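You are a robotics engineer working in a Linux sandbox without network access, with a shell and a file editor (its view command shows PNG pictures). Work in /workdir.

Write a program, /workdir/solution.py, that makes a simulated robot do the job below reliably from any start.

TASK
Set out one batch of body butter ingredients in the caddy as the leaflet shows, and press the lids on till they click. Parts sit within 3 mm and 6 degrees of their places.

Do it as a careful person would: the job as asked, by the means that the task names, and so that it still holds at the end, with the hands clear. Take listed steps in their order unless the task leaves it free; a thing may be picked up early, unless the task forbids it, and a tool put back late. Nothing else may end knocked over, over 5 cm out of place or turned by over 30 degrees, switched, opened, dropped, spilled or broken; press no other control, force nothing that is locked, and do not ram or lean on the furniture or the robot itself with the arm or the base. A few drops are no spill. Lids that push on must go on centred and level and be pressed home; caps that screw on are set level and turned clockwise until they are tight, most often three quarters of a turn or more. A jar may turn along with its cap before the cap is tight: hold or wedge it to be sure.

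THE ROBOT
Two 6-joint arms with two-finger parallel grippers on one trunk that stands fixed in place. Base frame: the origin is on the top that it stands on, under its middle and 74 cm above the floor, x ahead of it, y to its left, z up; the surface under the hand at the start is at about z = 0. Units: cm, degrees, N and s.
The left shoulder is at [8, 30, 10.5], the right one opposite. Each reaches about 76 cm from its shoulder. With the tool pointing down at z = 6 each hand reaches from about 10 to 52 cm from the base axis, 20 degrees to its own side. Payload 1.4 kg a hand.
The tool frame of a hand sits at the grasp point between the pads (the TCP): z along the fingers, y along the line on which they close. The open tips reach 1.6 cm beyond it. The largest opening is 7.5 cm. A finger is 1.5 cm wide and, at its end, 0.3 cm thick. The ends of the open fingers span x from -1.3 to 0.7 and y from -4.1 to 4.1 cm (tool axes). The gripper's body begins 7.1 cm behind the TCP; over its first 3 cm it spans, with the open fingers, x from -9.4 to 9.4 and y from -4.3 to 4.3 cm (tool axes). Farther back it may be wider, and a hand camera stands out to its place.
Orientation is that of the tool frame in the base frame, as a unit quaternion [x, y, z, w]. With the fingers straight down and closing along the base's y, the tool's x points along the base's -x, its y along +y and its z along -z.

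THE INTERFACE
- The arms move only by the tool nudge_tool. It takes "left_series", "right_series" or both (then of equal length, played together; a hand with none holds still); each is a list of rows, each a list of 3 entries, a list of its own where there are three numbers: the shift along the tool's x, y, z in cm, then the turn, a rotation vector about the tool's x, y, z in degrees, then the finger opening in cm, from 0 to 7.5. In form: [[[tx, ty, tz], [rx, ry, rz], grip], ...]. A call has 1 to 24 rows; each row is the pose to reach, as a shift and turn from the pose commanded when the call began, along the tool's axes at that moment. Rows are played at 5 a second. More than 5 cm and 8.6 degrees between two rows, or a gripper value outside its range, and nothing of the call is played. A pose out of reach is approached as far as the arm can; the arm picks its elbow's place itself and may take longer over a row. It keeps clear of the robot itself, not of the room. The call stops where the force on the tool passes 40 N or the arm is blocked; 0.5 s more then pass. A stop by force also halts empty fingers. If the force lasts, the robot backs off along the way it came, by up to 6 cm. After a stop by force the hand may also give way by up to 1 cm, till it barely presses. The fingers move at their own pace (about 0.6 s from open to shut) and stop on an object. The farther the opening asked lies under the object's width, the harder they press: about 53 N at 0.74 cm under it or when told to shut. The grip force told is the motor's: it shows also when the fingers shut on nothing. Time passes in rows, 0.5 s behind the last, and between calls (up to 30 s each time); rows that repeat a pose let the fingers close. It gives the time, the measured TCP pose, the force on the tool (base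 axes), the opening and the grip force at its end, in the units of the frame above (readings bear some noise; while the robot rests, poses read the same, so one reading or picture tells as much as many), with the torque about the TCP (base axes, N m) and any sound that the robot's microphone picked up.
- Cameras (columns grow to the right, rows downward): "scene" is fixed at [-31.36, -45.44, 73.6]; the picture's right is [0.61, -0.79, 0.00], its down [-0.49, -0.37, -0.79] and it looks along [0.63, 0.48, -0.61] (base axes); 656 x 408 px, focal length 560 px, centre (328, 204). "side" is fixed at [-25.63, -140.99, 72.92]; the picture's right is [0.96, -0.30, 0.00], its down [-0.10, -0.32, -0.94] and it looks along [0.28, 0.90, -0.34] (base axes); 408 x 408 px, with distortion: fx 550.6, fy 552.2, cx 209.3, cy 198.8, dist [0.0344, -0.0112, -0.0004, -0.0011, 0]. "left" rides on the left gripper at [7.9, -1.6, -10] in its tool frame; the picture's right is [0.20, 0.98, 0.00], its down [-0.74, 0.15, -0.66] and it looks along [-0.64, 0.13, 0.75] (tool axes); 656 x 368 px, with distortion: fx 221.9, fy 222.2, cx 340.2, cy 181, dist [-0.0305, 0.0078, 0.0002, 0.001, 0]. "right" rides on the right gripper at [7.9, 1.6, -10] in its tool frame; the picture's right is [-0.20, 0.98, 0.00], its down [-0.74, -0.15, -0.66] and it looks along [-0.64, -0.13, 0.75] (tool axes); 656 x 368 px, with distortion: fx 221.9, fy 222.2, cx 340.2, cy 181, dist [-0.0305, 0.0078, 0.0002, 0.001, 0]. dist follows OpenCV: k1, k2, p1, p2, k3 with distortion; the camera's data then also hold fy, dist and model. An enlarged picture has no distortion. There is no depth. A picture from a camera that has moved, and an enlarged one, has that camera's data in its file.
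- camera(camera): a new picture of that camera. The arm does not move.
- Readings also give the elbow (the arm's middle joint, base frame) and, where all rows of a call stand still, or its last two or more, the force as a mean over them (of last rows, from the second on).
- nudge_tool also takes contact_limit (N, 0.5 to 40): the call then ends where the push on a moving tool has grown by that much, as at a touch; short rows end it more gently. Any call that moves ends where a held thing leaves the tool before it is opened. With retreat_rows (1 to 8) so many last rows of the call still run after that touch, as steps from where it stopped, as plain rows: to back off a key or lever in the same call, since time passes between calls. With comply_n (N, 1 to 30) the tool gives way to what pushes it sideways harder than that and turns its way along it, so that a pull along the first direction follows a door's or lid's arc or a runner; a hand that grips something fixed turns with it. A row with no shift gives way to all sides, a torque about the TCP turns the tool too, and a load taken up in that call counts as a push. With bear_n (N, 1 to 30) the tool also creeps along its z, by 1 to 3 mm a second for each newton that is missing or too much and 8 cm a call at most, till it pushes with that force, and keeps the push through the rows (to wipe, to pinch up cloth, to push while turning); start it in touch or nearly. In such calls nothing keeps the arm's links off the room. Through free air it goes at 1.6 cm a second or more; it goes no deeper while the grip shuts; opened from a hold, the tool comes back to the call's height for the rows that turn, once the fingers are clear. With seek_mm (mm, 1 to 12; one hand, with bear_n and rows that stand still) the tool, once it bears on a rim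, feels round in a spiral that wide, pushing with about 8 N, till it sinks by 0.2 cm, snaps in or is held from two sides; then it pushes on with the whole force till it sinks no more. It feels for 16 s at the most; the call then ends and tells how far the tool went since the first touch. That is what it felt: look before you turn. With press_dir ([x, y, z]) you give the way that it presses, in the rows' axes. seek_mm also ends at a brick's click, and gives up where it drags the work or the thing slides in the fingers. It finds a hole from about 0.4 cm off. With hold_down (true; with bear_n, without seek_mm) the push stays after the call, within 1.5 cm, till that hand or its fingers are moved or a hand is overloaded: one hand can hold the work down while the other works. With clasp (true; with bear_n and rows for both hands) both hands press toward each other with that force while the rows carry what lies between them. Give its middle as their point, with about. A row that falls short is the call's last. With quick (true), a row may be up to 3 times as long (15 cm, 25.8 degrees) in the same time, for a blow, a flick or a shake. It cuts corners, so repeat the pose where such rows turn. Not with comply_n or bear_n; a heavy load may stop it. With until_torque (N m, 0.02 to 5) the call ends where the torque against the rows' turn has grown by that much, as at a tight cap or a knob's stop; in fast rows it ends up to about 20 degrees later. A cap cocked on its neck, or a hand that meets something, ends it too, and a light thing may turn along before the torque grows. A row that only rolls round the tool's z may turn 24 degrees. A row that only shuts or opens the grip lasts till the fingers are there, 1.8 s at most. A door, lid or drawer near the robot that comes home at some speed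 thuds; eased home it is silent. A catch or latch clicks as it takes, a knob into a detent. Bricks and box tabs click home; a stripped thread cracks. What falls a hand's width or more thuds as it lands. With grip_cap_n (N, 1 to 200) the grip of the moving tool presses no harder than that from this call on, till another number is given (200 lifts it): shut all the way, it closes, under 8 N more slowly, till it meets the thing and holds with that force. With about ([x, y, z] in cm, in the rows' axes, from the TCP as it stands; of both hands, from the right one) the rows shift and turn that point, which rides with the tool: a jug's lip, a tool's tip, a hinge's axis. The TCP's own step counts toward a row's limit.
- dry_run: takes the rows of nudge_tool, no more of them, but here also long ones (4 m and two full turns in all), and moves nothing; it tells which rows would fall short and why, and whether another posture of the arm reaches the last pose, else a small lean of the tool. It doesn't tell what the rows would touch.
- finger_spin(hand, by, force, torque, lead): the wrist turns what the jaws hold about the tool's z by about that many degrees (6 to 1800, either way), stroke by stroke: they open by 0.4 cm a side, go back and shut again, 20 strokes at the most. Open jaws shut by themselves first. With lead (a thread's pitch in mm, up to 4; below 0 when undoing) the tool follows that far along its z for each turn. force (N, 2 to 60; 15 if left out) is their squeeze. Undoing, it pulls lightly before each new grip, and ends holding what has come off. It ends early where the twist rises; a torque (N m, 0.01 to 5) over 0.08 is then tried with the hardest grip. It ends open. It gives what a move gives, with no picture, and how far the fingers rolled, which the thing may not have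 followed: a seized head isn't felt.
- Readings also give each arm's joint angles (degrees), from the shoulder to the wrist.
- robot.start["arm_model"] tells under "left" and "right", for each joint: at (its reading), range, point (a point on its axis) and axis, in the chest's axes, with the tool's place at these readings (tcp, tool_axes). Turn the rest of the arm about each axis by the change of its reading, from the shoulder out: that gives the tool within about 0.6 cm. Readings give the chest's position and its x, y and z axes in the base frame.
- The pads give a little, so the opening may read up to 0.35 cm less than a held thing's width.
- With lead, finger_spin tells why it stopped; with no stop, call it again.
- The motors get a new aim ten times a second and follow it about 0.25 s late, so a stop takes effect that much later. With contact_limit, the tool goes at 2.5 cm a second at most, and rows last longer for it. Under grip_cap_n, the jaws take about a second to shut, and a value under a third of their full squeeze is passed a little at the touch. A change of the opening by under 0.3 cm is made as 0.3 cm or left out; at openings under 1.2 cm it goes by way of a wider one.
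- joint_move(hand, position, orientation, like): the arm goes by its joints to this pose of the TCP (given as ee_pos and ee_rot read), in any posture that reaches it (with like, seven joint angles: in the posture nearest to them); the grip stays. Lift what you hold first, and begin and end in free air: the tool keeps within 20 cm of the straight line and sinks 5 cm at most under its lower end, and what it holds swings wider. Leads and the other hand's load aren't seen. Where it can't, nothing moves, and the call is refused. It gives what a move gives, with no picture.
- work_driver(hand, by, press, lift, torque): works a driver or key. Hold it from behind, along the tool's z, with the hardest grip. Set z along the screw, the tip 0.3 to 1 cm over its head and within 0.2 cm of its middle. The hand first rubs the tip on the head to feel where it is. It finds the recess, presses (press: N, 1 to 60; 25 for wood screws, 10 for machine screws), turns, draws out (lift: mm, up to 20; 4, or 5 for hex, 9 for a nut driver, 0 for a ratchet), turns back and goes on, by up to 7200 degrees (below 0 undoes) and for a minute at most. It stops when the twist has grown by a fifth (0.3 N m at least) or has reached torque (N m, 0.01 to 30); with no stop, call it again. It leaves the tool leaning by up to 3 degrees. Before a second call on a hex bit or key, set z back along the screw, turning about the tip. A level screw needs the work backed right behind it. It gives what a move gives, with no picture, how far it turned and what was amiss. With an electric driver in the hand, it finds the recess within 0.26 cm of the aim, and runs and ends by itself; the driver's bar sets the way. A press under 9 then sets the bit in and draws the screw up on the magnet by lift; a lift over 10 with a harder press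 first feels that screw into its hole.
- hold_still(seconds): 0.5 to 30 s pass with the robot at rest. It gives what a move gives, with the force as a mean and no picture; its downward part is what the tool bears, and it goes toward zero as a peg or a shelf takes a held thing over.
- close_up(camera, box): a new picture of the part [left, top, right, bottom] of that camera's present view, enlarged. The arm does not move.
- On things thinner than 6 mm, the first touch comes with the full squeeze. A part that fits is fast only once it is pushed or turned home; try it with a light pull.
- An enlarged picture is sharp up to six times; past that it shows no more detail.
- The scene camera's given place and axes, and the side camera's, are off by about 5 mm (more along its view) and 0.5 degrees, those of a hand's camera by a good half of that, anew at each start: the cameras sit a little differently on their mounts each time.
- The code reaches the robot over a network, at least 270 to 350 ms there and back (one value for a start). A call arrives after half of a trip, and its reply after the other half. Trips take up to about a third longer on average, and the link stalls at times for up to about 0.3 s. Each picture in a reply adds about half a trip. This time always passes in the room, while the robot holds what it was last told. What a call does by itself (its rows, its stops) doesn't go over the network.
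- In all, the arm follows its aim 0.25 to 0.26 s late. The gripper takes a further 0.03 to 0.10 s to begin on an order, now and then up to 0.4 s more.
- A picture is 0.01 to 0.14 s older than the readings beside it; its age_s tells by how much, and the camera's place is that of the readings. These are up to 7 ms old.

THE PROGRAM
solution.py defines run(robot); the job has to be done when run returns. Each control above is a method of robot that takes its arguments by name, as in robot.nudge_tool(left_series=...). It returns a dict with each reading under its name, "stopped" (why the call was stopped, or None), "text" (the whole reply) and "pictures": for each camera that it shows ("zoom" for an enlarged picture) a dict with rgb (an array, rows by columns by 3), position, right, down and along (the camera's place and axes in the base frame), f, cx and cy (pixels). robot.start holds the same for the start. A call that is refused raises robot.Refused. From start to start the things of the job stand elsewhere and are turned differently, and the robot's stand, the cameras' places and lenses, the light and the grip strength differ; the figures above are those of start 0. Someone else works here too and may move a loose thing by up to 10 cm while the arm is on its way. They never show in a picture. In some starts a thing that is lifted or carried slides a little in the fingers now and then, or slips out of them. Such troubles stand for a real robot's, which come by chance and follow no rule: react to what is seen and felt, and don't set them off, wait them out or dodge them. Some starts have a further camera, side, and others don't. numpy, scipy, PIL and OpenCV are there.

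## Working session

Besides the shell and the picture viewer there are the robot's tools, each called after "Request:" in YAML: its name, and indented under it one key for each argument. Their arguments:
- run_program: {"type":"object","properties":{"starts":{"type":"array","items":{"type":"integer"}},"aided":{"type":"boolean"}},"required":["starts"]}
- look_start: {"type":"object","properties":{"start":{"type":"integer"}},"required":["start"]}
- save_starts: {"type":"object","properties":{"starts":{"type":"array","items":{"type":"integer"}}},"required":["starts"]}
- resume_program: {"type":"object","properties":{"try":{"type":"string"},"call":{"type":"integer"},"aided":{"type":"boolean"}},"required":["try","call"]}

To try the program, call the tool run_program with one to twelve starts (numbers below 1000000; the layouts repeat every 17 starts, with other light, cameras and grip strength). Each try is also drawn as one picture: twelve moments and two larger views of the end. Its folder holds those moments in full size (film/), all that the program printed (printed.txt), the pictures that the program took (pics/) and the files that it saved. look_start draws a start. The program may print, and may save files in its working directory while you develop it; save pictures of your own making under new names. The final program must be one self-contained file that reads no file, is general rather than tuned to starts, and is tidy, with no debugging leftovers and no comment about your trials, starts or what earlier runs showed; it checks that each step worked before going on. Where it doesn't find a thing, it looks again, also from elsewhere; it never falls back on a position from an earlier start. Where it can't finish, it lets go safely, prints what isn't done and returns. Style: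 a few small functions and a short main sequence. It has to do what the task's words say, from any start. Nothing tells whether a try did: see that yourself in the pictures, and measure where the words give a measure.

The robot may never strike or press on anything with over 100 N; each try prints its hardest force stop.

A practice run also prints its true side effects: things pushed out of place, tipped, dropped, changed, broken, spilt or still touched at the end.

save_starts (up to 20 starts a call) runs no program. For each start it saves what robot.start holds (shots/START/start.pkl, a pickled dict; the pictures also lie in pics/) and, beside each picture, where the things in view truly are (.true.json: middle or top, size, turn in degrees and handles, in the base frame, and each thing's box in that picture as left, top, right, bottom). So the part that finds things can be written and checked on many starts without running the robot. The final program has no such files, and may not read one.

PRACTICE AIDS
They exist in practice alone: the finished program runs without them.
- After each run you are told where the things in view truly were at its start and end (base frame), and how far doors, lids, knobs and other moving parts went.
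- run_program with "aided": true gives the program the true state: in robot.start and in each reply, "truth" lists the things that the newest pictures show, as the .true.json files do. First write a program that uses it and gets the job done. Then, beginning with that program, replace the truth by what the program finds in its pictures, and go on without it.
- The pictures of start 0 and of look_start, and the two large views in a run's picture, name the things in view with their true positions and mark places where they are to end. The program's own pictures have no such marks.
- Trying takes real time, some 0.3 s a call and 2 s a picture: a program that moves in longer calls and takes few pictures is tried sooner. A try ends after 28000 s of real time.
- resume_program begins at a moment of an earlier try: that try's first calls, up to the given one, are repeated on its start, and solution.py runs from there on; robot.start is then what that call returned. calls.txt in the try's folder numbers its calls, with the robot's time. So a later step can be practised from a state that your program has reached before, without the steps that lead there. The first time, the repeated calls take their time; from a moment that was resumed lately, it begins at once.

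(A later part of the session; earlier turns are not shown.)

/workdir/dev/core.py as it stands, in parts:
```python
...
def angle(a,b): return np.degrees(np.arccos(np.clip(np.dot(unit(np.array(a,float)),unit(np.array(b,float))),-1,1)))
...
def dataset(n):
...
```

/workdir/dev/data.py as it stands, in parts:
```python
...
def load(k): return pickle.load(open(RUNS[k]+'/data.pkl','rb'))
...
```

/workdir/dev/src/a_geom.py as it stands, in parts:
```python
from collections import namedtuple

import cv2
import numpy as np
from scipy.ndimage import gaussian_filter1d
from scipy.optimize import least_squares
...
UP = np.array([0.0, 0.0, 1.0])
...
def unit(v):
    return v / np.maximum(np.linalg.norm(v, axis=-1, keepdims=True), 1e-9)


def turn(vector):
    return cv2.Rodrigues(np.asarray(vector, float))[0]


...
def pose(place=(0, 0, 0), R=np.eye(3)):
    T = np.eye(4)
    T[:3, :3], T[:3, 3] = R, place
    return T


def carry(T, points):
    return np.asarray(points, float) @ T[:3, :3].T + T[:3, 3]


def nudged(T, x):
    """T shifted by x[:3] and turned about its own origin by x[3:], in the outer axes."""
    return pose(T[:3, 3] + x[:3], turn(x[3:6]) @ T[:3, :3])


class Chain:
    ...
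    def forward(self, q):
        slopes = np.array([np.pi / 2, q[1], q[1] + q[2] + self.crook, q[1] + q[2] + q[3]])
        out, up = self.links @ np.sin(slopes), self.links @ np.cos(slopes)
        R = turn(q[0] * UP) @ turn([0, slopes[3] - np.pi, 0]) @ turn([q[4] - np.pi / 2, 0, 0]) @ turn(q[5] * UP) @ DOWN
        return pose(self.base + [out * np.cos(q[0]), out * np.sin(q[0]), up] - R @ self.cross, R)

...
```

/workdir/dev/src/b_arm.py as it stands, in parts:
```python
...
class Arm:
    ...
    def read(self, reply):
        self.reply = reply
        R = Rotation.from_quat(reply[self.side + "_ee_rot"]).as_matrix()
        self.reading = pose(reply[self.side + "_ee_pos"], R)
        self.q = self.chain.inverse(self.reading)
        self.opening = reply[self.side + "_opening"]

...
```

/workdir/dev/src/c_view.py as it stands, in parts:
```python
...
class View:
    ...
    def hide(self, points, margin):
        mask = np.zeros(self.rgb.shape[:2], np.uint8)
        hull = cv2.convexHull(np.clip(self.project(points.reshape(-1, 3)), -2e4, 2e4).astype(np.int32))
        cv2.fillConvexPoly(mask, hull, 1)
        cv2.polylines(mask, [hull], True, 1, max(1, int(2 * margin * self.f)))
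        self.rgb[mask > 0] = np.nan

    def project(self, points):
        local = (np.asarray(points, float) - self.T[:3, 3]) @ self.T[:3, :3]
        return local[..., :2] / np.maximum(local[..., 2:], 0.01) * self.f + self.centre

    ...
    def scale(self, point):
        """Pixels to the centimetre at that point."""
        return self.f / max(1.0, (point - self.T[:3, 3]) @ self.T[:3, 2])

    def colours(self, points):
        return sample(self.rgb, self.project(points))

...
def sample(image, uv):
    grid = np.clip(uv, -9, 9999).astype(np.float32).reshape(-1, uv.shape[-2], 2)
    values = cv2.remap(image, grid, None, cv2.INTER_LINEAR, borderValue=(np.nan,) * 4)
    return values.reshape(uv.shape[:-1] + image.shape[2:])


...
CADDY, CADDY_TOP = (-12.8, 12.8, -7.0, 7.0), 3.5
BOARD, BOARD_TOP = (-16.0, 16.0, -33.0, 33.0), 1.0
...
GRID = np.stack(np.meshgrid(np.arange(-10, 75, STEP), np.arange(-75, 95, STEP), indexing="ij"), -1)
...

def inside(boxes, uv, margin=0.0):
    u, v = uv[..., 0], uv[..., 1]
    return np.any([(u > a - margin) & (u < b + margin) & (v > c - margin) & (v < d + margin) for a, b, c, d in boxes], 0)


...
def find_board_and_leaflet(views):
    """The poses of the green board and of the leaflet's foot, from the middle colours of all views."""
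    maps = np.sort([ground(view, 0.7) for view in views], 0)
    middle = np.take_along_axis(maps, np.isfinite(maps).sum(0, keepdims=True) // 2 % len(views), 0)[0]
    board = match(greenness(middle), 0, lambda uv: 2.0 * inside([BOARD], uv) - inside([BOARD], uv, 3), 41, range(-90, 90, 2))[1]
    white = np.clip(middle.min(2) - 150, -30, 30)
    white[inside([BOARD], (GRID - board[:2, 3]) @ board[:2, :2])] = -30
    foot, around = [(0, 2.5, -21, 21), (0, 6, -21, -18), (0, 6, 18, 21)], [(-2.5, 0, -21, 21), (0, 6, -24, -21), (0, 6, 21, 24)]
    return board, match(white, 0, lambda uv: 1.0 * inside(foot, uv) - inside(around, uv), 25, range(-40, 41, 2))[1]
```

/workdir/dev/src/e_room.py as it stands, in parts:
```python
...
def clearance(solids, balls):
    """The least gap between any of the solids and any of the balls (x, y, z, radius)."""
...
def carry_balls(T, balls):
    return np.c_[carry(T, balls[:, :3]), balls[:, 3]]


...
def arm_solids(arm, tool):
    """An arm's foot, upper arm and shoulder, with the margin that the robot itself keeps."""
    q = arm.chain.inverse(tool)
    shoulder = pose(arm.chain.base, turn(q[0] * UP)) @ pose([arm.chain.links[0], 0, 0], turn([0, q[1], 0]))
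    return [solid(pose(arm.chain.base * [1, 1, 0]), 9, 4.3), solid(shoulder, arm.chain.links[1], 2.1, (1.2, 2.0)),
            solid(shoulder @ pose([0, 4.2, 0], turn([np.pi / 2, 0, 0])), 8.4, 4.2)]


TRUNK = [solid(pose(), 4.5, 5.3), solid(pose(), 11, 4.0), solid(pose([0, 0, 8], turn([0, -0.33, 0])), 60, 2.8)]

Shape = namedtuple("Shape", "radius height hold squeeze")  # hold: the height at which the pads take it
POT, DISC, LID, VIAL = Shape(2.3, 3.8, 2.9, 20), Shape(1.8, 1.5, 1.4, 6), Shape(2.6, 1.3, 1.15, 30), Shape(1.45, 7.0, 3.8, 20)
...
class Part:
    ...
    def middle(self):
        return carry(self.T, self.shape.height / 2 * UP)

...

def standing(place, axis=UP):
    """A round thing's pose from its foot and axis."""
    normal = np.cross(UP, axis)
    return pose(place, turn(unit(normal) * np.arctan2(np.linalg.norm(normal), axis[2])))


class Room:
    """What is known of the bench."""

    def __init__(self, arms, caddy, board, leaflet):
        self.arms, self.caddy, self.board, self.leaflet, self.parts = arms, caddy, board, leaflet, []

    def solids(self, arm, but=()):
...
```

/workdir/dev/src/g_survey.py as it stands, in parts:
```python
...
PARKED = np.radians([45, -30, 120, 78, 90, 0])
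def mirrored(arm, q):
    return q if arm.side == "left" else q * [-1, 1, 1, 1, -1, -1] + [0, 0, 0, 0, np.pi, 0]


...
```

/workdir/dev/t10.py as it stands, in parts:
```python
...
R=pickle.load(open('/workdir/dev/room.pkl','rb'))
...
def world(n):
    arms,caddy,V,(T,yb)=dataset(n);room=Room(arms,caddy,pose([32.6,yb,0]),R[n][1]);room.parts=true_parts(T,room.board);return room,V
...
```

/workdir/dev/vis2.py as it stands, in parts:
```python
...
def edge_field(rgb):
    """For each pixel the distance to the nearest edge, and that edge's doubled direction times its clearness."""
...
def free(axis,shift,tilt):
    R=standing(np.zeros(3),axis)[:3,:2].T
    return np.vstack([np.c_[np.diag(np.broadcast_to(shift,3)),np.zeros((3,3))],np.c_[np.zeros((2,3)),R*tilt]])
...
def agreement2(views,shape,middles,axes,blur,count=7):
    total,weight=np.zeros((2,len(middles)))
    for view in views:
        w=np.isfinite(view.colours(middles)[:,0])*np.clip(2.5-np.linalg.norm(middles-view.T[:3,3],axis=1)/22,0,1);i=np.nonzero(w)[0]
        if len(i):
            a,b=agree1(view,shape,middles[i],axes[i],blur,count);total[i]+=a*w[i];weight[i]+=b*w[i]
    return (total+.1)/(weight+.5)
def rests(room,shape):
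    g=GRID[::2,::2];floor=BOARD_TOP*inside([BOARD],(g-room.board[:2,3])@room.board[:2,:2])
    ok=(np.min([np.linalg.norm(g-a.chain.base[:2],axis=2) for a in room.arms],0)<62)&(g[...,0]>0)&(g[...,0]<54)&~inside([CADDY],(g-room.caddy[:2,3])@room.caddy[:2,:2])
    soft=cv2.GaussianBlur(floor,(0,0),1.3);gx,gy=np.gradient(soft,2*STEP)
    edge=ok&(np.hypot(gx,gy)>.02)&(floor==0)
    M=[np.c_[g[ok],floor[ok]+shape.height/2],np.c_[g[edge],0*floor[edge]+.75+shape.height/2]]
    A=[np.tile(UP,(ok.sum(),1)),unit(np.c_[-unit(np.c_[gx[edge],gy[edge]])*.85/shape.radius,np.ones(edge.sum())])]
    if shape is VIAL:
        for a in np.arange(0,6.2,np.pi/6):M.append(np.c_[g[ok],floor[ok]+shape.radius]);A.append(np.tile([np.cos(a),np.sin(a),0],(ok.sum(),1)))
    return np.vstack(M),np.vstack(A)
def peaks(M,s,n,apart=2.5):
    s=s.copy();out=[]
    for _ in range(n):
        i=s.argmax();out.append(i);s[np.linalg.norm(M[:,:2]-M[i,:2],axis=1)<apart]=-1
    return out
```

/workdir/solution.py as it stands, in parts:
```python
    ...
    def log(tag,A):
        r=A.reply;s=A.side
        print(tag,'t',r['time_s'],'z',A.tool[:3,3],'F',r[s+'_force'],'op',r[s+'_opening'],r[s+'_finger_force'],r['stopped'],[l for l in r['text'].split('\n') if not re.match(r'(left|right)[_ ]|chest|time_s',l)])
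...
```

```bash
cd /workdir/dev; sed -i 's/edge=ok&(np.hypot(gx,gy)>.02)&(floor==0)/edge=ok\&(np.hypot(gx,gy)>.03)/' vis2.py; cat >> vis2.py <<'E'
def evolve2(views,shape,middle,axis,basis,blurs,rng,n=120,prior=.01,count=8):
    def score(x,blur):
        d=x@basis
        return agreement2(views,shape,middle+d[:,:3],unit(axis+d[:,3:]),blur,count)-prior*(x**2).sum(1)
    x=rng.normal(size=(4*n,len(basis)));x[0]=0
    for blur in blurs:
        s=score(x,blur);o=np.argsort(-s)[:n//4];best=x[o];top=s[o[0]]
        a,b,c=best[rng.integers(len(best),size=(3,n))]
        x=np.vstack([best,a+.6*(b-c)+.1*blur*rng.normal(size=a.shape)])
    d=best[0]@basis
    return middle+d[:3],unit(axis+d[3:]),top
def best_views(V,m,k=6):
    return sorted([v for v in V if np.isfinite(v.colours(m[None])).all()],key=lambda v:np.linalg.norm(v.T[:3,3]-m))[:k]
E
cat > t21.py <<'E'
from vis2 import *
rng=np.random.default_rng(0);OUT={}
for n in map(int,sys.argv[2:]):
    room,V=world(n);V=[v for v in V if v.f<300];t=time.time()
    for v in V:v.edges=edge_field(v.rgb)
    C=[]
    for S in(POT,LID,DISC,VIAL):
        M,A=rests(room,S);s=np.concatenate([agreement2(V,S,m,a,.4,6) for m,a in zip(np.array_split(M,len(M)//4000),np.array_split(A,len(M)//4000))])
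        for i in peaks(M,s,24):
            W=best_views(V,M[i]);m,a,sc=evolve2(W,S,M[i],A[i],free(A[i],[.5,.5,.2],.15),np.geomspace(.3,.12,10),rng,n=80,prior=.004);C.append((sc,S,m,a))
    C.sort(key=lambda c:-c[0]);K=[]
    for c in C:
        if all(np.linalg.norm(c[2][:2]-k[2][:2])>.8*(c[1].radius+k[1].radius) for k in K):K.append(c)
    o=[];found=set()
    for sc,S,m,a in K:
        p=min(room.parts,key=lambda p:np.linalg.norm(p.middle-m));d=np.linalg.norm(p.middle-m);nm={POT:'P',LID:'L',DISC:'D',VIAL:'V'}[S]
        if d<1 and p.shape is S:found.add(p);o.append(f'{nm}{sc*100:.0f}'+(f'(d{d:.1f} a{angle(a,p.T[:3,2]):.0f})' if d>.45 or angle(a,p.T[:3,2])>7 else ''))
        elif sc>.33:o.append(f'x{nm}{sc*100:.0f}@{m[0]:.0f},{m[1]:.0f}')
    print(n,'%.0fs'%(time.time()-t),' '.join(o),'MISSED',[(p.kind,p.middle.round()) for p in room.parts if p not in found],flush=True);OUT[n]=[(sc,tuple(S),m,a) for sc,S,m,a in K]
pickle.dump(OUT,open(sys.argv[1],'wb'))
E
python3 t21.py /tmp/k1 4 10 15 0 1 2 3 5 6 > /tmp/o1 & python3 t21.py /tmp/k2 7 8 9 11 12 13 14 16; wait; cat /tmp/o1
```

```text
7 5s D69 D66 D63 D63 D59 D57 D56 V52 L51 P51 V50 V47 P47 L43 xL43@50,-0 L42(d0.4 a8) xD41@49,-10 xL41@50,-5 P37 xD37@49,3 xL36@49,25 xD36@48,7 xL34@49,19 xD33@46,1 MISSED []
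8 5s D56 D56 L54(d0.5 a1) D53 D52 D52 V52 V51 L50 P50 D49 V48 P44 xD43@49,-8 D43 L41(d0.7 a10) xD39@48,17 xD39@49,-16 xD38@47,2 P37 xD37@47,-1 xD36@51,13 xD34@50,8 xV33@52,-8 MISSED []
9 5s D69 D60 D59 L58 D56 V55 D54 D51 V50 L50 P50 L50 P50 D49 P47 xD45@49,-10 xD45@49,-14 xL44@46,-5 xD43@50,6 V42 xL40@51,10 xP38@51,-8 xV37@51,-16 xL37@46,2 xD37@49,-20 MISSED []
11 5s D56 D55 D55 L51 V51 V49 V48 P47 D47 P46 D45 D44 L44 xD42@50,12 xL41@50,-5 D40(d0.5 a2) xL40@49,19 xD40@48,2 xD39@48,6 xD39@48,-12 P39 xD39@48,16 xD38@51,15 xD38@48,8 xD37@47,-31 MISSED [('lid', array([ 48., -32.,   2.]))]
12 5s D64 D61 D61 D60 D60 D59 D58(d0.5 a2) V56 P50 L48(d0.5 a1) L47 xL46@50,-4 V46 P44 xD43@50,-0 xD42@51,18 L42 xD39@49,20 P38 xD38@49,23 xL33@49,4 MISSED [('clove', array([22., 12.,  4.]))]
13 5s D60 D60 D57 D56 L54(d0.2 a8) V54 D52 V51 D51 V49 P48 P46 L45 xD44@50,-13 D44 L43 xD41@49,-7 xP40@49,12 xD40@48,5 xD39@49,1 xD39@49,-2 P39 xD38@49,-10 xD38@49,-22 xD34@49,-17 xV34@52,-16 MISSED []
14 5s D74 D65 D65 D65 D65 D64 D62 L62 V54 L53 V51 V47 L46 P46 P46 xD45@49,16 xL45@50,-4 xD42@49,0 P40 xD40@49,21 xL38@46,3 xD38@49,13 xD36@49,25 MISSED []
16 5s D72(d0.5 a3) D67 D62 D60(d0.9 a3) D60(d0.6 a1) V59 D57(d0.7 a19) V53 D52(d0.5 a4) V51 L51(d0.2 a12) L50 P47 xD47@50,23 P46 xD46@49,19 P44 xD43@49,47 L42(d0.3 a9) xD40@49,41 xD39@50,37 xD39@49,26 xL38@48,31 xD38@49,15 xV34@53,22 MISSED []
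4 5s D60 D59 D58 D56 L55 V54 D53 L51 D50 P49 xD49@49,47 P47 L46 xD44@50,37 P42 V42(d0.2 a8) V41 xD41@49,21 xD40@49,17 D39 xP38@50,44 xL38@46,36 xD37@47,33 xD36@47,26 MISSED []
10 5s D62 D58 D57 D55 D53 D53 D53 V51 P51 P50 L50 L49(d0.6 a2) V48 L48(d0.6 a1) xD45@49,-6 xD43@50,13 V43 xD42@49,-3 P41 xD40@49,-11 xD38@49,20 xD38@51,16 xD35@49,8 xD34@46,-0 MISSED []
15 5s D62 D60 D59 D58 D57 D55 V54 D53 L51 V51 L49 V49 P48 P46 xD44@50,17 xL42@49,-0 L41(d0.5 a10) P41 xD40@49,-4 xD34@49,27 MISSED []
0 5s D61 D60 D59 D57 V55 D54 D53(d0.5 a4) V53 L51 D48 P45 V44 xD44@50,2 L43 xD42@50,17 P40 xD37@49,-4 L36(d0.5 a7) xP34@48,23 xL34@46,27 P31 MISSED []
1 5s V57 L56 D56 L56 V55 D55 D54 D53 V53 P50 P49 D47 D47 D46 L45(d0.5 a2) P44 xL43@49,-10 xD43@50,-15 xD41@49,-2 xD41@49,6 xD40@49,2 xD38@49,-21 xL37@49,11 xL35@46,-5 xV34@53,-10 MISSED []
2 5s D61 D58 D57 L56 D54 V54 D54 V54 L54 D53 D52 V50 P49 P48 L46(d0.3 a12) P45 xL44@50,-5 xD42@51,13 xD42@49,-10 xD41@48,8 xD40@49,3 xD40@48,-0 xD39@49,18 xL38@49,-15 xP36@48,14 MISSED []
3 5s P58 D56 L54 L53(d0.5 a3) L51 V51 P51 V50 D48 P48 V47 D45 D43 xD41@49,21 xD41@48,10 xL41@50,-2 xL39@49,-6 D39 xD39@50,-10 xD38@51,17 D38(d0.6 a3) xD38@48,6 xD38@48,15 D35 MISSED []
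5 5s D65 D61 D61 L60 D59 D55 D53 P53 L53 V53 L51 P47 V47 V46 D44(d0.5 a3) P43 xD43@49,17 xD43@49,-12 xD42@49,-6 xD42@49,-19 xD39@49,12 xD39@49,5 xD38@49,-3 xD38@52,7 xD36@48,2 MISSED []
6 5s V57 V56 L53(d0.3 a8) L52 D52 D51 P51 P50 D49 V49 D49 L48 D47 D47 xL41@49,11 P40 xD39@48,-1 xD39@48,-6 xL39@49,-15 D39 xD39@51,4 xP37@51,-11 MISSED []
```

```bash
cd /workdir/dev; cat >> vis2.py <<'E'
def colour_of(views,shape,m,a):
    t=np.linspace(0,2*np.pi,12,endpoint=False);ring=np.c_[np.cos(t),np.sin(t),0*t]@standing(m,a)[:3,:3].T;S=[]
    for v in views:
        if shape is VIAL:
            front=ring[ring@unit(v.T[:3,3]-m)>.25]
            pts=np.vstack([m+a*z+1.4*front for z in(-2.8,-2.3,.5)]) if len(front) else np.zeros((0,3))
        else: pts=np.vstack([m+a*shape.height/2+k*shape.radius*ring for k in(.3,.6)])
        if len(pts):S.append(v.colours(pts))
    S=np.vstack(S);c=np.nanmedian(S,0);ch=S/S.sum(1,keepdims=True)
    return c,np.nanmedian(np.linalg.norm(ch-c/c.sum(),axis=1)),np.nanpercentile(np.abs(np.log(S.sum(1)/c.sum())),75)
E
cat > t22.py <<'E'
from vis2 import *
K={**pickle.load(open('/tmp/k1','rb')),**pickle.load(open('/tmp/k2','rb'))};R={}
for n in range(17):
    room,V=world(n);V=[v for v in V if v.f<300]
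    for sc,S,m,a in K[n]:
        S={s.radius:s for s in SHAPES.values()}[S[0]]
        p=min(room.parts,key=lambda p:np.linalg.norm(p.middle-m));d=np.linalg.norm(p.middle-m)
        k=p.kind if d<1 and p.shape is S else f'x{S.radius}'
        if sc>.3:
            c,s1,s2=colour_of(best_views(V,m,4),S,m,a);R.setdefault(k,[]).append([*c,*np.log((c[[0,2]]+5)/(c[1]+5)),s1*100,s2])
for k,r in sorted(R.items()):
    r=np.array(r);print(k,len(r));print(np.nanpercentile(r,[0,10,50,90,100],axis=0))
E
python3 t22.py 2>/dev/null
```

```text
beeswax 17
[[162.66 107.13  40.64   0.25  -0.93   0.64   0.06]
 [182.1  122.67  45.96   0.3   -0.9    0.8    0.11]
 [200.44 141.26  68.84   0.35  -0.71   1.37   0.17]
 [220.58 160.65  81.52   0.39  -0.62   2.37   0.23]
 [236.28 169.01  88.6    0.42  -0.45   3.94   0.29]]
clove 16
[[41.28 39.25 31.33 -0.07 -0.25  2.4   0.2 ]
 [44.71 42.67 34.46 -0.03 -0.22  2.9   0.24]
 [50.75 47.96 38.17  0.05 -0.19  4.    0.28]
 [52.84 51.61 43.23  0.09 -0.16  4.72  0.33]
 [56.18 56.69 48.93  0.1  -0.13  4.89  0.36]]
cocoa 34
[[ 91.46  63.29  48.89   0.24  -0.28   0.58   0.06]
 [ 93.86  67.84  51.12   0.25  -0.27   0.7    0.09]
 [101.72  74.1   58.19   0.29  -0.21   1.11   0.17]
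 [108.81  82.61  69.31   0.33  -0.16   1.73   0.25]
 [117.21  90.71  73.86   0.36  -0.15   2.12   0.29]]
coconut 34
[[201.66 209.55 204.57  -0.05  -0.05   0.04   0.02]
 [208.95 213.72 213.18  -0.04  -0.02   0.11   0.03]
 [232.69 236.34 233.26  -0.02  -0.01   0.24   0.08]
 [252.39 254.69 251.83   0.     0.01   0.48   0.21]
 [260.97 261.88 265.9    0.01   0.05   0.94   1.79]]
lavender 17
[[ 28.11  40.03  63.15  -0.33   0.31   3.13   0.18]
 [ 34.47  45.82  71.81  -0.32   0.36   3.59   0.23]
 [ 43.39  50.83  79.26  -0.22   0.42   4.9    0.31]
 [ 50.91  62.25 116.46  -0.1    0.58   6.4    0.49]
 [ 55.29  70.41 149.5   -0.05   0.84   6.99   0.6 ]]
lid 50
[[119.18 116.49 113.88  -0.05  -0.04   0.22   0.04]
 [127.22 128.65 128.73  -0.05  -0.02   0.28   0.13]
 [157.91 164.84 172.81  -0.03   0.03   0.38   0.22]
 [186.09 194.26 201.72   0.01   0.05   0.81   0.27]
 [208.85 219.08 234.55   0.03   0.07   1.34   0.39]]
pot 51
[[ 98.23 119.92 111.63  -0.25  -0.14   0.28   0.06]
 [106.19 130.2  119.7   -0.23  -0.11   0.39   0.07]
 [114.96 139.04 129.19  -0.19  -0.07   0.74   0.13]
 [127.59 144.63 134.92  -0.06  -0.02   1.69   0.21]
 [144.49 155.83 153.56  -0.04   0.01   5.36   0.37]]
shea 34
[[196.39 180.23  61.27  -0.04  -1.03   0.38   0.05]
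 [202.38 189.53  76.18   0.01  -0.94   0.51   0.08]
 [229.27 217.82  88.43   0.07  -0.84   0.86   0.15]
 [247.33 232.48 102.46   0.08  -0.77   1.99   0.28]
 [250.55 236.54 108.59   0.1   -0.7    3.73   0.32]]
teatree 17
[[ 28.85  56.57  37.15  -0.66  -0.42   2.09   0.17]
 [ 31.37  60.89  41.14  -0.63  -0.38   2.46   0.2 ]
 [ 35.19  65.43  45.57  -0.59  -0.34   3.03   0.29]
 [ 48.07  75.55  56.66  -0.35  -0.26   3.66   0.44]
 [ 51.24 103.64  66.05  -0.33  -0.22   6.88   0.55]]
x1.45 28
[[ 68.63  57.71  46.83  -0.02  -0.25   0.18   0.12]
 [ 72.02  61.21  54.05  -0.01  -0.17   0.3    0.25]
 [ 87.62  76.65  65.29   0.11  -0.07   2.26   0.5 ]
 [175.22 176.88 173.93   0.19  -0.02   3.74   0.72]
 [203.21 205.58 201.63   0.22  -0.01   4.46   0.79]]
x1.8 113
[[ 65.28  55.33  50.38  -0.21  -0.29   0.08   0.04]
 [ 72.93  63.26  58.04  -0.02  -0.08   0.2    0.09]
 [164.31 166.4  159.84  -0.    -0.02   0.55   0.23]
 [199.78 201.53 198.19   0.13  -0.01   2.45   0.64]
 [211.84 216.94 212.69   0.2    0.     4.95   0.96]]
x2.3 10
[[ 60.45  53.03  49.12  -0.01  -0.12   0.45   0.31]
 [ 76.2   72.46  68.91   0.01  -0.09   0.52   0.38]
 [111.43 107.25 102.41   0.04  -0.03   1.13   0.5 ]
 [128.5  123.15 120.43   0.06  -0.02   1.42   0.7 ]
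 [158.53 160.08 158.55   0.12  -0.01   2.61   0.71]]
x2.6 29
[[ 68.43  56.88  50.05  -0.19  -0.25   0.15   0.05]
 [ 71.79  60.38  56.23  -0.18  -0.12   0.16   0.07]
 [125.13 140.27 136.49  -0.01  -0.04   0.91   0.22]
 [192.45 195.24 192.     0.15  -0.02   2.87   0.45]
 [196.21 198.76 194.84   0.17  -0.01   4.84   0.74]]
```

```bash
cd /workdir; grep -v "^    " runs/014_start17/printed.txt | cut -c1-330 | sed -n '1,14p;38,70p'
```

```text
== pot [ 9.7 -8.3  1.9] left 10
down t 87.7 z [ 9.7  -8.2   3.56] F [0.4, -0.9, 1.4] op 6.59 0.2 None []
err [-0.02 -0.05 -0.2 ]
shut t 91.7 z [ 9.7  -8.19  3.6 ] F [-0.2, -0.5, -0.4] op 4.54 16.2 None []
lift t 93.8 z [ 9.7  -8.12  7.51] F [-0.3, 0.4, -0.6] op 4.54 15.7 None []
set t 110.9 z [38.95 19.11  5.6 ] F [0.7, 0.6, 0.1] op 4.54 15.7 stopped in row 7 (left hand): the force on the tool changed by as much as was asked; the commanded pose now lies on the row's line, as far along as the tool got ["stopped in row 7 (left hand): the force on the tool changed by as much as was asked; the commanded pos
short [-0.07  0.03  0.78]
open t 113.4 z [38.94 19.09  5.59] F [-0.2, 1.3, -0.4] op 5.64 0.1 None []
== pot [33.6 -0.5  2.9] left 20
down t 124.3 z [33.45 -0.34  4.66] F [0.3, 0.0, -0.3] op 6.65 0.1 None []
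err [-0.02 -0.02 -0.08]
shut t 128.5 z [33.22 -0.3   4.64] F [0.0, 0.0, 1.1] op 4.48 15.4 None []
lift t 130.3 z [33.23 -0.29  8.47] F [-0.7, -0.3, -1.3] op 4.48 15.9 None []
set t 148.1 z [38.84 11.07  5.74] F [-0.2, 1.5, 5.1] op 4.48 16.1 None []
set t 250.3 z [38.96 11.    8.04] F [0.3, -0.3, -0.3] op 3.51 4.8 None []
short [-0.09  0.07  0.15]
open t 252.7 z [38.96 11.03  7.94] F [-0.6, 0.4, 0.6] op 4.62 0.0 None []
== lid [33.6 -9.3  1.7] left 20
down t 263.7 z [33.59 -9.13  3.1 ] F [-1.4, 2.9, 1.1] op 7.2 0.0 None []
err [ 0.01 -0.18  0.08]
shut t 267.2 z [33.35 -9.27  3.09] F [0.4, -1.3, 1.5] op 5.11 31.3 None []
lift t 268.7 z [33.28 -9.04  6.46] F [-0.1, -0.1, 0.4] op 5.11 31.4 None []
set t 285.7 z [38.99 18.99  7.11] F [-0.8, 0.7, 5.4] op 5.11 31.4 None []
short [0.15 0.02 0.35]
bear8 t 289.1 z [38.99 18.99  7.08] F [-0.7, -0.3, 6.6] op 5.11 31.1 None []
bear15 t 291.6 z [39.05 18.98  7.  ] F [-3.5, 1.2, 13.1] op 5.11 31.8 None []
bear28 t 294.1 z [38.99 18.95  6.53] F [-7.9, 2.9, 24.3] op 5.11 31.6 None ['heard: snap']
open t 296.2 z [39.13 18.92  5.39] F [0.1, 0.2, 1.1] op 6.21 0.1 stopped in row 1 (left hand): the force on the tool passed its limit at 74 N (the readings are from after the stop); the commanded pose is now the measured one ['stops so far: 1, the hardest at 74 N', 'stopped in row 1 (left hand): the force on the tool passed its 
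== teatree [24.7 19.4  4.5] left 10
down t 306.4 z [24.29 19.49  5.48] F [-0.2, 0.2, 0.2] op 4.92 0.1 None ['stops so far: 1, the hardest at 74 N']
err [-0.27  0.14 -0.36]
shut t 310.2 z [24.39 19.65  5.44] F [-1.1, -0.4, 0.5] op 2.81 16.1 None ['stops so far: 1, the hardest at 74 N']
lift t 311.7 z [24.27 19.74  9.48] F [0.2, -0.3, -1.6] op 2.79 15.9 None ['stops so far: 1, the hardest at 74 N']
set t 323.1 z [31.    9.67  6.62] F [0.0, 0.6, -0.5] op 2.79 15.2 stopped in row 7 (left hand): the force on the tool changed by as much as was asked; the commanded pose now lies on the row's line, as far along as the tool got ['stops so far: 1, the hardest at 74 N', "stopped in row 7 (left hand): the force on the tool changed b
short [-0.02  0.08  0.7 ]
open t 325.6 z [30.99  9.66  6.62] F [-0.4, 0.9, 0.0] op 3.9 0.1 None ['stops so far: 1, the hardest at 74 N']
```

```bash
cd /workdir/dev; mkdir -p old; mv t[1-9].py t1[1-9].py t2[0-2].py vis2.py old/ 2>/dev/null; cp -r src old/src1; mv src/f_plan.py src/g_plan.py; mv src/g_survey.py src/h_survey.py
python3 - <<'E'
import re
def sub(f,a,b):
    s=open(f).read();assert a in s,(f,a);open(f,'w').write(s.replace(a,b))
sub('src/a_geom.py','from collections import namedtuple\n','from collections import namedtuple\nfrom functools import cached_property, lru_cache\n')
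sub('src/a_geom.py','import gaussian_filter1d','import distance_transform_edt, gaussian_filter1d')
sub('src/a_geom.py','''def nudged(T, x):''','''def standing(place, axis=UP):
    """A round thing's pose from its middle and axis."""
    normal = np.cross(UP, axis) + [1e-6, 0, 0]
    return pose(place, turn(unit(normal) * np.arctan2(np.linalg.norm(normal), axis[2])))


def angle(a, b):
    """Degrees between two unit vectors."""
    return np.degrees(np.arccos(np.clip(a @ b, -1, 1)))


def nudged(T, x):''')
sub('src/c_view.py','''    def project(self, points):''','''    @cached_property
    def edges(self):
        """For each pixel the distance to the nearest edge, and that edge's doubled direction times its clearness."""
        smooth = cv2.GaussianBlur(np.sqrt(self.rgb) * 16, (5, 5), 0.8)
        dx, dy = (np.nan_to_num(cv2.Sobel(smooth, -1, *order)) for order in ((1, 0), (0, 1)))
        lines = cv2.Canny(dx.astype(np.int16), dy.astype(np.int16), 12, 20, L2gradient=True)
        distance, nearest = distance_transform_edt(lines == 0, return_indices=True)
        doubled = (((dy - 1j * dx) ** 2).sum(2) / ((dx ** 2 + dy ** 2).sum(2) + 900))[tuple(nearest)]
        return np.dstack([distance + 0 * smooth[..., 0], doubled.real, doubled.imag]).astype(np.float32)

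    def project(self, points):''')
sub('src/c_view.py','''        return self.f / max(1.0, (point - self.T[:3, 3]) @ self.T[:3, 2])
''','''        return self.f / np.maximum(1.0, (point - self.T[:3, 3]) @ self.T[:3, 2])

    def worth(self, points):
        """How well the points show, from 0 to 1."""
        return np.isfinite(self.colours(points)[:, 0]) * np.clip(2.5 - np.linalg.norm(points - self.T[:3, 3], axis=1) / 22, 0, 1)
''')
s=open('src/e_room.py').read()
s=s[:s.index('Shape = namedtuple')]+'''# Heights count from a part's middle. hold: where the pads take it. Its edges show as rings (radius, height,
# and the way that the hiding end face looks: 1 up, -1 down, 0 for glass) and as walls (radius, from, to).
Shape = namedtuple("Shape", "radius height hold squeeze rings walls")
POT = Shape(2.3, 3.8, 1.0, 20, ((2.3, 1.9, 0), (2.06, 1.9, 0), (2.3, -1.53, 0), (2.3, -1.78, -1)), ((2.3, -1.8, 1.9),))
DISC = Shape(1.8, 1.5, 0.65, 5, ((1.79, 0.65, 1), (1.79, -0.65, -1)), ((1.79, -0.65, 0.65),))
LID = Shape(2.6, 1.3, 0.5, 30, ((2.6, 0.65, 1), (2.6, -0.57, -1)), ((2.6, -0.6, 0.65),))
VIAL = Shape(1.45, 7.0, 0.3, 20, ((1.0, 3.5, 1), (1.07, 1.7, -1), (1.45, -3.35, -1)), ((1.08, 1.7, 3.5), (1.45, -3.4, 0.5)))
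KINDS = {"pot": (POT, None), "lid": (LID, (158, 163, 170)),
         "beeswax": (DISC, (200, 141, 66)), "shea butter": (DISC, (229, 215, 88)),
         "coconut oil": (DISC, (228, 232, 229)), "cocoa butter": (DISC, (102, 74, 58)),
         "lavender": (VIAL, (42, 53, 92)), "tea tree": (VIAL, (38, 67, 46)), "clove": (VIAL, (51, 48, 38))}


class Part:
    """A round thing. Its pose T has the origin in its middle and z along its axis."""

    def __init__(self, kind, T):
        self.kind, self.shape, self.T = kind, KINDS[kind][0], T

    @property
    def middle(self):
        return self.T[:3, 3]

    def solid(self):
        return solid(self.T @ pose(-self.shape.height / 2 * UP), self.shape.height, self.shape.radius + 0.2)

    def balls(self):
        reach = max(0, self.shape.height / 2 - 0.7)
        return np.array([(0, 0, z, self.shape.radius + 0.3) for z in (-reach, 0, reach)])

    def touches(self, other):
        return clearance(self.solid()[None], carry_balls(other.T, other.balls())) < -1.0


class Room:
    """What is known of the bench. Seated parts have their poses in the caddy's axes."""

    def __init__(self, arms, caddy, board, leaflet):
        self.arms, self.caddy, self.board = arms, caddy, board
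        self.leaflet = leaflet @ pose(R=turn([0, 0.6, 0]))
        self.loose, self.seated = [], []

    def other(self, arm):
        return self.arms[arm is self.arms[0]]

    def floor(self, xy):
        """The height of what things stand on there."""
        return np.where(inside([CADDY], xy, self.caddy), CADDY_TOP, BOARD_TOP * inside([BOARD], xy, self.board))

    def solids(self, arm, but=()):
        """What that arm has to keep clear of while the other is parked; the first three are the tops."""
        other = self.other(arm)
        parked = other.forward(mirrored(other, PARKED))
        fixed = [solid(pose(-5 * UP), 5, 200), solid(self.board, BOARD_TOP, 0, BOARD[1::2]),
                 solid(self.caddy @ pose(-2.5 * UP), 2.5, 0, CADDY[1::2]),
                 solid(self.leaflet @ pose([3.5, 0, 0]), 33, 0, (3, 22)), solid(parked @ pose([-2, 0, -28]), 30, 11)]
        parts = [p for p in self.loose if p not in but] + [Part(p.kind, self.caddy @ p.T) for p in self.seated if p not in but]
        return np.array(fixed + arm_solids(other, parked) + TRUNK + [p.solid() for p in parts])
'''
open('src/e_room.py','w').write(s)
sub('src/c_view.py','''def inside(boxes, uv, margin=0.0):
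    u, v = uv[..., 0], uv[..., 1]
''','''def inside(boxes, xy, T=pose(), margin=0.0):
    """Whether the places lie in any of the boxes, which are given in the axes of the level pose T."""
    u, v = np.moveaxis((xy - T[:2, 3]) @ T[:2, :2], -1, 0)
''')
sub('src/c_view.py','inside([BOARD], uv, 3)','inside([BOARD], uv, margin=3)')
sub('src/c_view.py','inside([BOARD], (GRID - board[:2, 3]) @ board[:2, :2])','inside([BOARD], GRID, board)')
s=open('core.py').read()
s=re.sub(r'def angle\(a,b\).*\n','',s)
s+='''
def draw_part(view,shape,T,im=None,col=(255,0,0)):
    im=np.clip(np.nan_to_num(view.rgb),0,255).astype(np.uint8).copy() if im is None else im
    uv,sh=outlines(view,shape,T[None,:3,3],T[None,:3,2],24)
    for u in uv[0][sh[0]].ravel():
        if abs(u)<5000: cv2.circle(im,(int(round(u.real)),int(round(u.imag))),0,col,-1)
    return im
NAMES={'small glass pot':'pot','pot lid':'lid','beeswax disc':'beeswax','shea butter disc':'shea butter','coconut oil disc':'coconut oil','cocoa butter disc':'cocoa butter','lavender vial':'lavender','tea tree vial':'tea tree','clove vial':'clove'}
def world(n):
    arms,caddy,V,(T,yb)=dataset(n);R=pickle.load(open('/workdir/dev/room.pkl','rb'))
    return Room(arms,caddy,*R[n]),[v for v in V if v.f<300],[t for t in T if t['name'] in NAMES]
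'''
open('core.py','w').write(s)
E
mv t10.py old/
cat > src/f_parts.py <<'E'
RANDOM = np.random.default_rng(0)


@lru_cache
def curves(shape, count):
    """Radius, height, angle (a multiple of the grazing one, plus a rest) and face of the points of an outline."""
    s, one = np.linspace(-1, 1, count), np.ones(count)
    rings = [(r * one, z * one, *arc) for r, z, face in shape.rings for arc in ((s, 0 * s, 0 * s), (-s, np.pi * (1 + s), face * one))]
    walls = [(r * one, np.linspace(z0, z1, count), side * one, 0 * s, 0 * s) for r, z0, z1 in shape.walls for side in (-1, 1)]
    return np.array(rings + walls, np.float32).transpose(1, 0, 2)


def outlines(view, shape, middles, axes, count):
    """For many poses, the curves of the shape's outline as complex pixels, and which of the curves show."""
    r, z, grazing, rest, face = curves(shape, count)
    middles, axes = ((v @ view.T[:3, :3]).astype(np.float32) for v in (middles - view.T[:3, 3], axes))
    above = -(middles * axes).sum(1, keepdims=True)
    front = -middles - above * axes
    around = np.arccos(np.minimum(1, r[:, :1] / np.linalg.norm(front, axis=1)[:, None, None])) * grazing + rest
    frames = np.array([middles, unit(front), np.cross(axes, unit(front)), axes]).transpose(2, 0, 1)[..., None, None]
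    cos, sin = r * np.cos(around), r * np.sin(around)
    x, y, depth = (middle + cos * ahead + sin * aside + z * axis for middle, ahead, aside, axis in frames)
    return (x + 1j * y) * (view.f / np.maximum(depth, 1)) + complex(*view.centre), face[:, 0] * (above - z[:, 0]) >= 0


def agreement(views, shape, middles, axes, blur, count):
    """For many poses, the share of the outline that lies along edges; blur is what counts as near, in cm."""
    total, seen = np.zeros((2, len(middles)))
    for view in views:
        worth = view.worth(middles)
        which = np.nonzero(worth)[0]
        for some in (which[k:k + 4000] for k in range(0, len(which), 4000)):
            uv, shows = outlines(view, shape, middles[some], axes[some], count)
            along, uv = uv[..., 2:] - uv[..., :-2] + 1e-6, uv[..., 1:-1].reshape(len(some), -1)
            distance, cos, sin = np.moveaxis(sample(view.edges, np.dstack([uv.real, uv.imag])).reshape(*along.shape, 3), 3, 0)
            doubled, near = along / along.conj(), np.maximum(1, blur * view.scale(middles[some]))[:, None, None]
            value = np.maximum(0, cos * doubled.real + sin * doubled.imag) ** 2 / (1 + (distance / near) ** 2)
            length = np.abs(along) * shows[..., None]
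            total[some] += worth[some] * np.nansum(value * length, (1, 2)) / length.sum((1, 2))
            seen[some] += worth[some] * (np.isfinite(value) * length).sum((1, 2)) / length.sum((1, 2))
    return (total + 0.05) / (seen + 0.25)


def evolve(views, shape, T, spread, blurs, size, count):
    """Searches round the pose T; spread is that of the shift and of the axis, in T's axes. Gives score and pose."""
    tries = np.vstack([np.zeros(5), RANDOM.normal(size=(4 * size, 5))])
    for blur in blurs:
        shifts, axes = tries[:, :3] * spread[:3], unit(np.c_[tries[:, 3:] * spread[3:], np.ones(len(tries))])
        scores = agreement(views, shape, carry(T, shifts), axes @ T[:3, :3].T, blur, count) - 0.004 * (tries ** 2).sum(1)
        order = np.argsort(-scores)[:size // 4]
        a, b, c = tries[RANDOM.choice(order, (3, size))]
        tries = np.vstack([tries[order], a + 0.6 * (b - c) + 0.1 * blur * RANDOM.normal(size=a.shape)])
    return scores.max(), T @ standing(shifts[order[0]], axes[order[0]])


def locate(view, shape, T, spread):
    """Score and pose of a thing in an enlarged view."""
    return max((evolve([view], shape, T, spread, np.geomspace(0.3, 0.025, 22), 120, 14) for _ in range(4)), key=lambda found: found[0])


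def colour_of(views, shape, T):
    """The colour of a vial's glass below and above its label, or of another part's top."""
    ring = np.array([turn(a * UP)[0] for a in np.radians(np.arange(0, 360, 30))])
    colours = []
    for view in views:
        front = ring[np.argsort(ring @ carry(np.linalg.inv(T), view.T[:3, 3]))[-4:]]
        points = [1.4 * front + z * UP for z in (-2.8, -2.3, 0.5)] if shape is VIAL else [r * ring + shape.height / 2 * UP for r in (0.5, 1.1)]
        colours.extend(view.colours(carry(T, np.vstack(points))))
    return np.ma.median(np.ma.masked_invalid(colours), 0).filled(0)


def kind_of(views, shape, T):
    """How oddly coloured the thing is for the likeliest kind of that shape, and that kind."""
    if shape is POT:
        return 0, "pot"
    seen = np.log(colour_of(views, shape, T) + 5)
    gaps = {kind: seen - np.log(np.add(colour, 5)) for kind, (its, colour) in KINDS.items() if its is shape}
    return min((np.hypot(np.std(gap) / 0.06, np.mean(gap) / 0.3), kind) for kind, gap in gaps.items())


def rests(room, shape):
    """Sets of middles and axes in which the shape can rest: upright or tipped over the board's edge, and lying."""
    grid = GRID[::2, ::2]
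    floor = room.floor(grid)
    reach = np.min([np.linalg.norm(grid - arm.chain.base[:2], axis=2) for arm in room.arms], 0)
    free = (reach < 62) & (grid[..., 0] > 0) & (floor < CADDY_TOP)
    slope = np.dstack(np.gradient(cv2.GaussianBlur(np.minimum(floor, BOARD_TOP), (0, 0), 1.3)))
    edge = free & (np.linalg.norm(slope, axis=2) > 0.025)
    places, level = np.dstack([grid, floor])[free], np.zeros((free.sum(), 3))
    tipped = np.c_[grid[edge], np.full(edge.sum(), 0.75)], unit(np.c_[-unit(slope[edge]), np.full(edge.sum(), shape.radius / 0.85)])
    yield np.vstack([places, tipped[0]]) + shape.height / 2 * UP, np.vstack([level + UP, tipped[1]])
    if shape.height > shape.radius:
        headings = [turn(a * UP)[0] for a in np.radians(np.arange(0, 360, 30))]
        yield np.vstack([places + shape.radius * UP] * len(headings)), np.vstack([level + heading for heading in headings])


def find_parts(room, views):
    """The loose parts that these views show, with their scores, the clearest first."""
    found, kept = [], []
    for view in views:
        view.hide(carry(room.leaflet, [(0, y, z) for y in (-21, 21) for z in (-0.5, 30)]), 0)
    for shape in (POT, LID, DISC, VIAL):
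        for middles, axes in rests(room, shape):
            scores = agreement(views, shape, middles, axes, 0.4, 6)
            for _ in range(20):
                best = scores.argmax()
                if scores[best] < 0.22:
                    break
                scores[np.linalg.norm(middles[:, :2] - middles[best, :2], axis=1) < 2.5] = 0
                near = sorted(views, key=lambda view: -view.worth(middles[[best]])[0])[:6]
                score, T = evolve(near, shape, standing(middles[best], axes[best]), (0.4, 0.4, 0.3, 0.15, 0.15), np.geomspace(0.3, 0.1, 12), 80, 8)
                odd, kind = kind_of(near[:4], shape, T)
                found.append((score - 0.05 * max(0, odd - 1.5), Part(kind, T)))
    for score, part in sorted(found, key=lambda f: -f[0]):
        if score > 0.2 and not any(part.touches(other) for _, other in kept):
            kept.append((score, part))
    return kept
E
cat > t1.py <<'E'
from core import *
OUT={}
for n in map(int,sys.argv[2:]):
    room,V,T=world(n);t=time.time();K=find_parts(room,V);o=[];found=[]
    for sc,p in K:
        q=min(T,key=lambda t:np.linalg.norm(p.middle-t['centre']));d=np.linalg.norm(p.middle-q['centre']);da=abs(angle(p.T[:3,2],UP)-q['tilt'])
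        if d<1 and NAMES[q['name']]==p.kind:found.append(q);o.append(f'{p.kind[:3]}{sc*100:.0f}'+(f'(d{d:.1f} a{da:.0f})' if d>.55 or da>7 else ''))
        elif sc>.24:o.append(f'X{p.kind[:3]}{sc*100:.0f}@{p.middle[0]:.0f},{p.middle[1]:.0f}')
    print(n,'%.0fs'%(time.time()-t),' '.join(o[8:] if all(len(x)<6 for x in o[:8]) else o),'MISSED',[(t['name'],t['centre']) for t in T if t not in found],flush=True);OUT[n]=[(sc,p.kind,p.T) for sc,p in K]
pickle.dump(OUT,open(sys.argv[1],'wb'))
E
python3 t1.py /tmp/k1 4 10 15 0 1 2 3 5 6 > /tmp/o1 & python3 t1.py /tmp/k2 7 8 9 11 12 13 14 16; wait; cat /tmp/o1
```

```text
Traceback (most recent call last):
  File "/workdir/dev/t1.py", line 4, in <module>
    room,V,T=world(n);t=time.time();K=find_parts(room,V);o=[];found=[]
                                      ~~~~~~~~~~^^^^^^^^
  File "/workdir/dev/src/f_parts.py", line 104, in find_parts
    scores = agreement(views, shape, middles, axes, 0.4, 6)
  File "/workdir/dev/src/f_parts.py", line 30, in agreement
    worth = view.worth(middles)
  File "/workdir/dev/src/c_view.py", line 48, in worth
    return np.isfinite(self.colours(points)[:, 0]) * np.clip(2.5 - np.linalg.norm(points - self.T[:3, 3], axis=1) / 22, 0, 1)
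                       ~~~~~~~~~~~~^^^^^^^^
  File "/workdir/dev/src/c_view.py", line 51, in colours
    return sample(self.rgb, self.project(points))
  File "/workdir/dev/src/c_view.py", line 62, in sample
    values = cv2.remap(image, grid, None, cv2.INTER_LINEAR, borderValue=(np.nan,) * 4)
cv2.error: OpenCV(4.12.0) /io/opencv/modules/imgproc/src/imgwarp.cpp:1713: error: (-215:Assertion failed) dst.cols < SHRT_MAX && dst.rows < SHRT_MAX && src.cols < SHRT_MAX && src.rows < SHRT_MAX in function 'remap'

Traceback (most recent call last):
  File "/workdir/dev/t1.py", line 4, in <module>
    room,V,T=world(n);t=time.time();K=find_parts(room,V);o=[];found=[]
                                      ~~~~~~~~~~^^^^^^^^
  File "/workdir/dev/src/f_parts.py", line 104, in find_parts
    scores = agreement(views, shape, middles, axes, 0.4, 6)
  File "/workdir/dev/src/f_parts.py", line 30, in agreement
    worth = view.worth(middles)
  File "/workdir/dev/src/c_view.py", line 48, in worth
    return np.isfinite(self.colours(points)[:, 0]) * np.clip(2.5 - np.linalg.norm(points - self.T[:3, 3], axis=1) / 22, 0, 1)
                       ~~~~~~~~~~~~^^^^^^^^
  File "/workdir/dev/src/c_view.py", line 51, in colours
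    return sample(self.rgb, self.project(points))
  File "/workdir/dev/src/c_view.py", line 62, in sample
    values = cv2.remap(image, grid, None, cv2.INTER_LINEAR, borderValue=(np.nan,) * 4)
cv2.error: OpenCV(4.12.0) /io/opencv/modules/imgproc/src/imgwarp.cpp:1713: error: (-215:Assertion failed) dst.cols < SHRT_MAX && dst.rows < SHRT_MAX && src.cols < SHRT_MAX && src.rows < SHRT_MAX in function 'remap'
```

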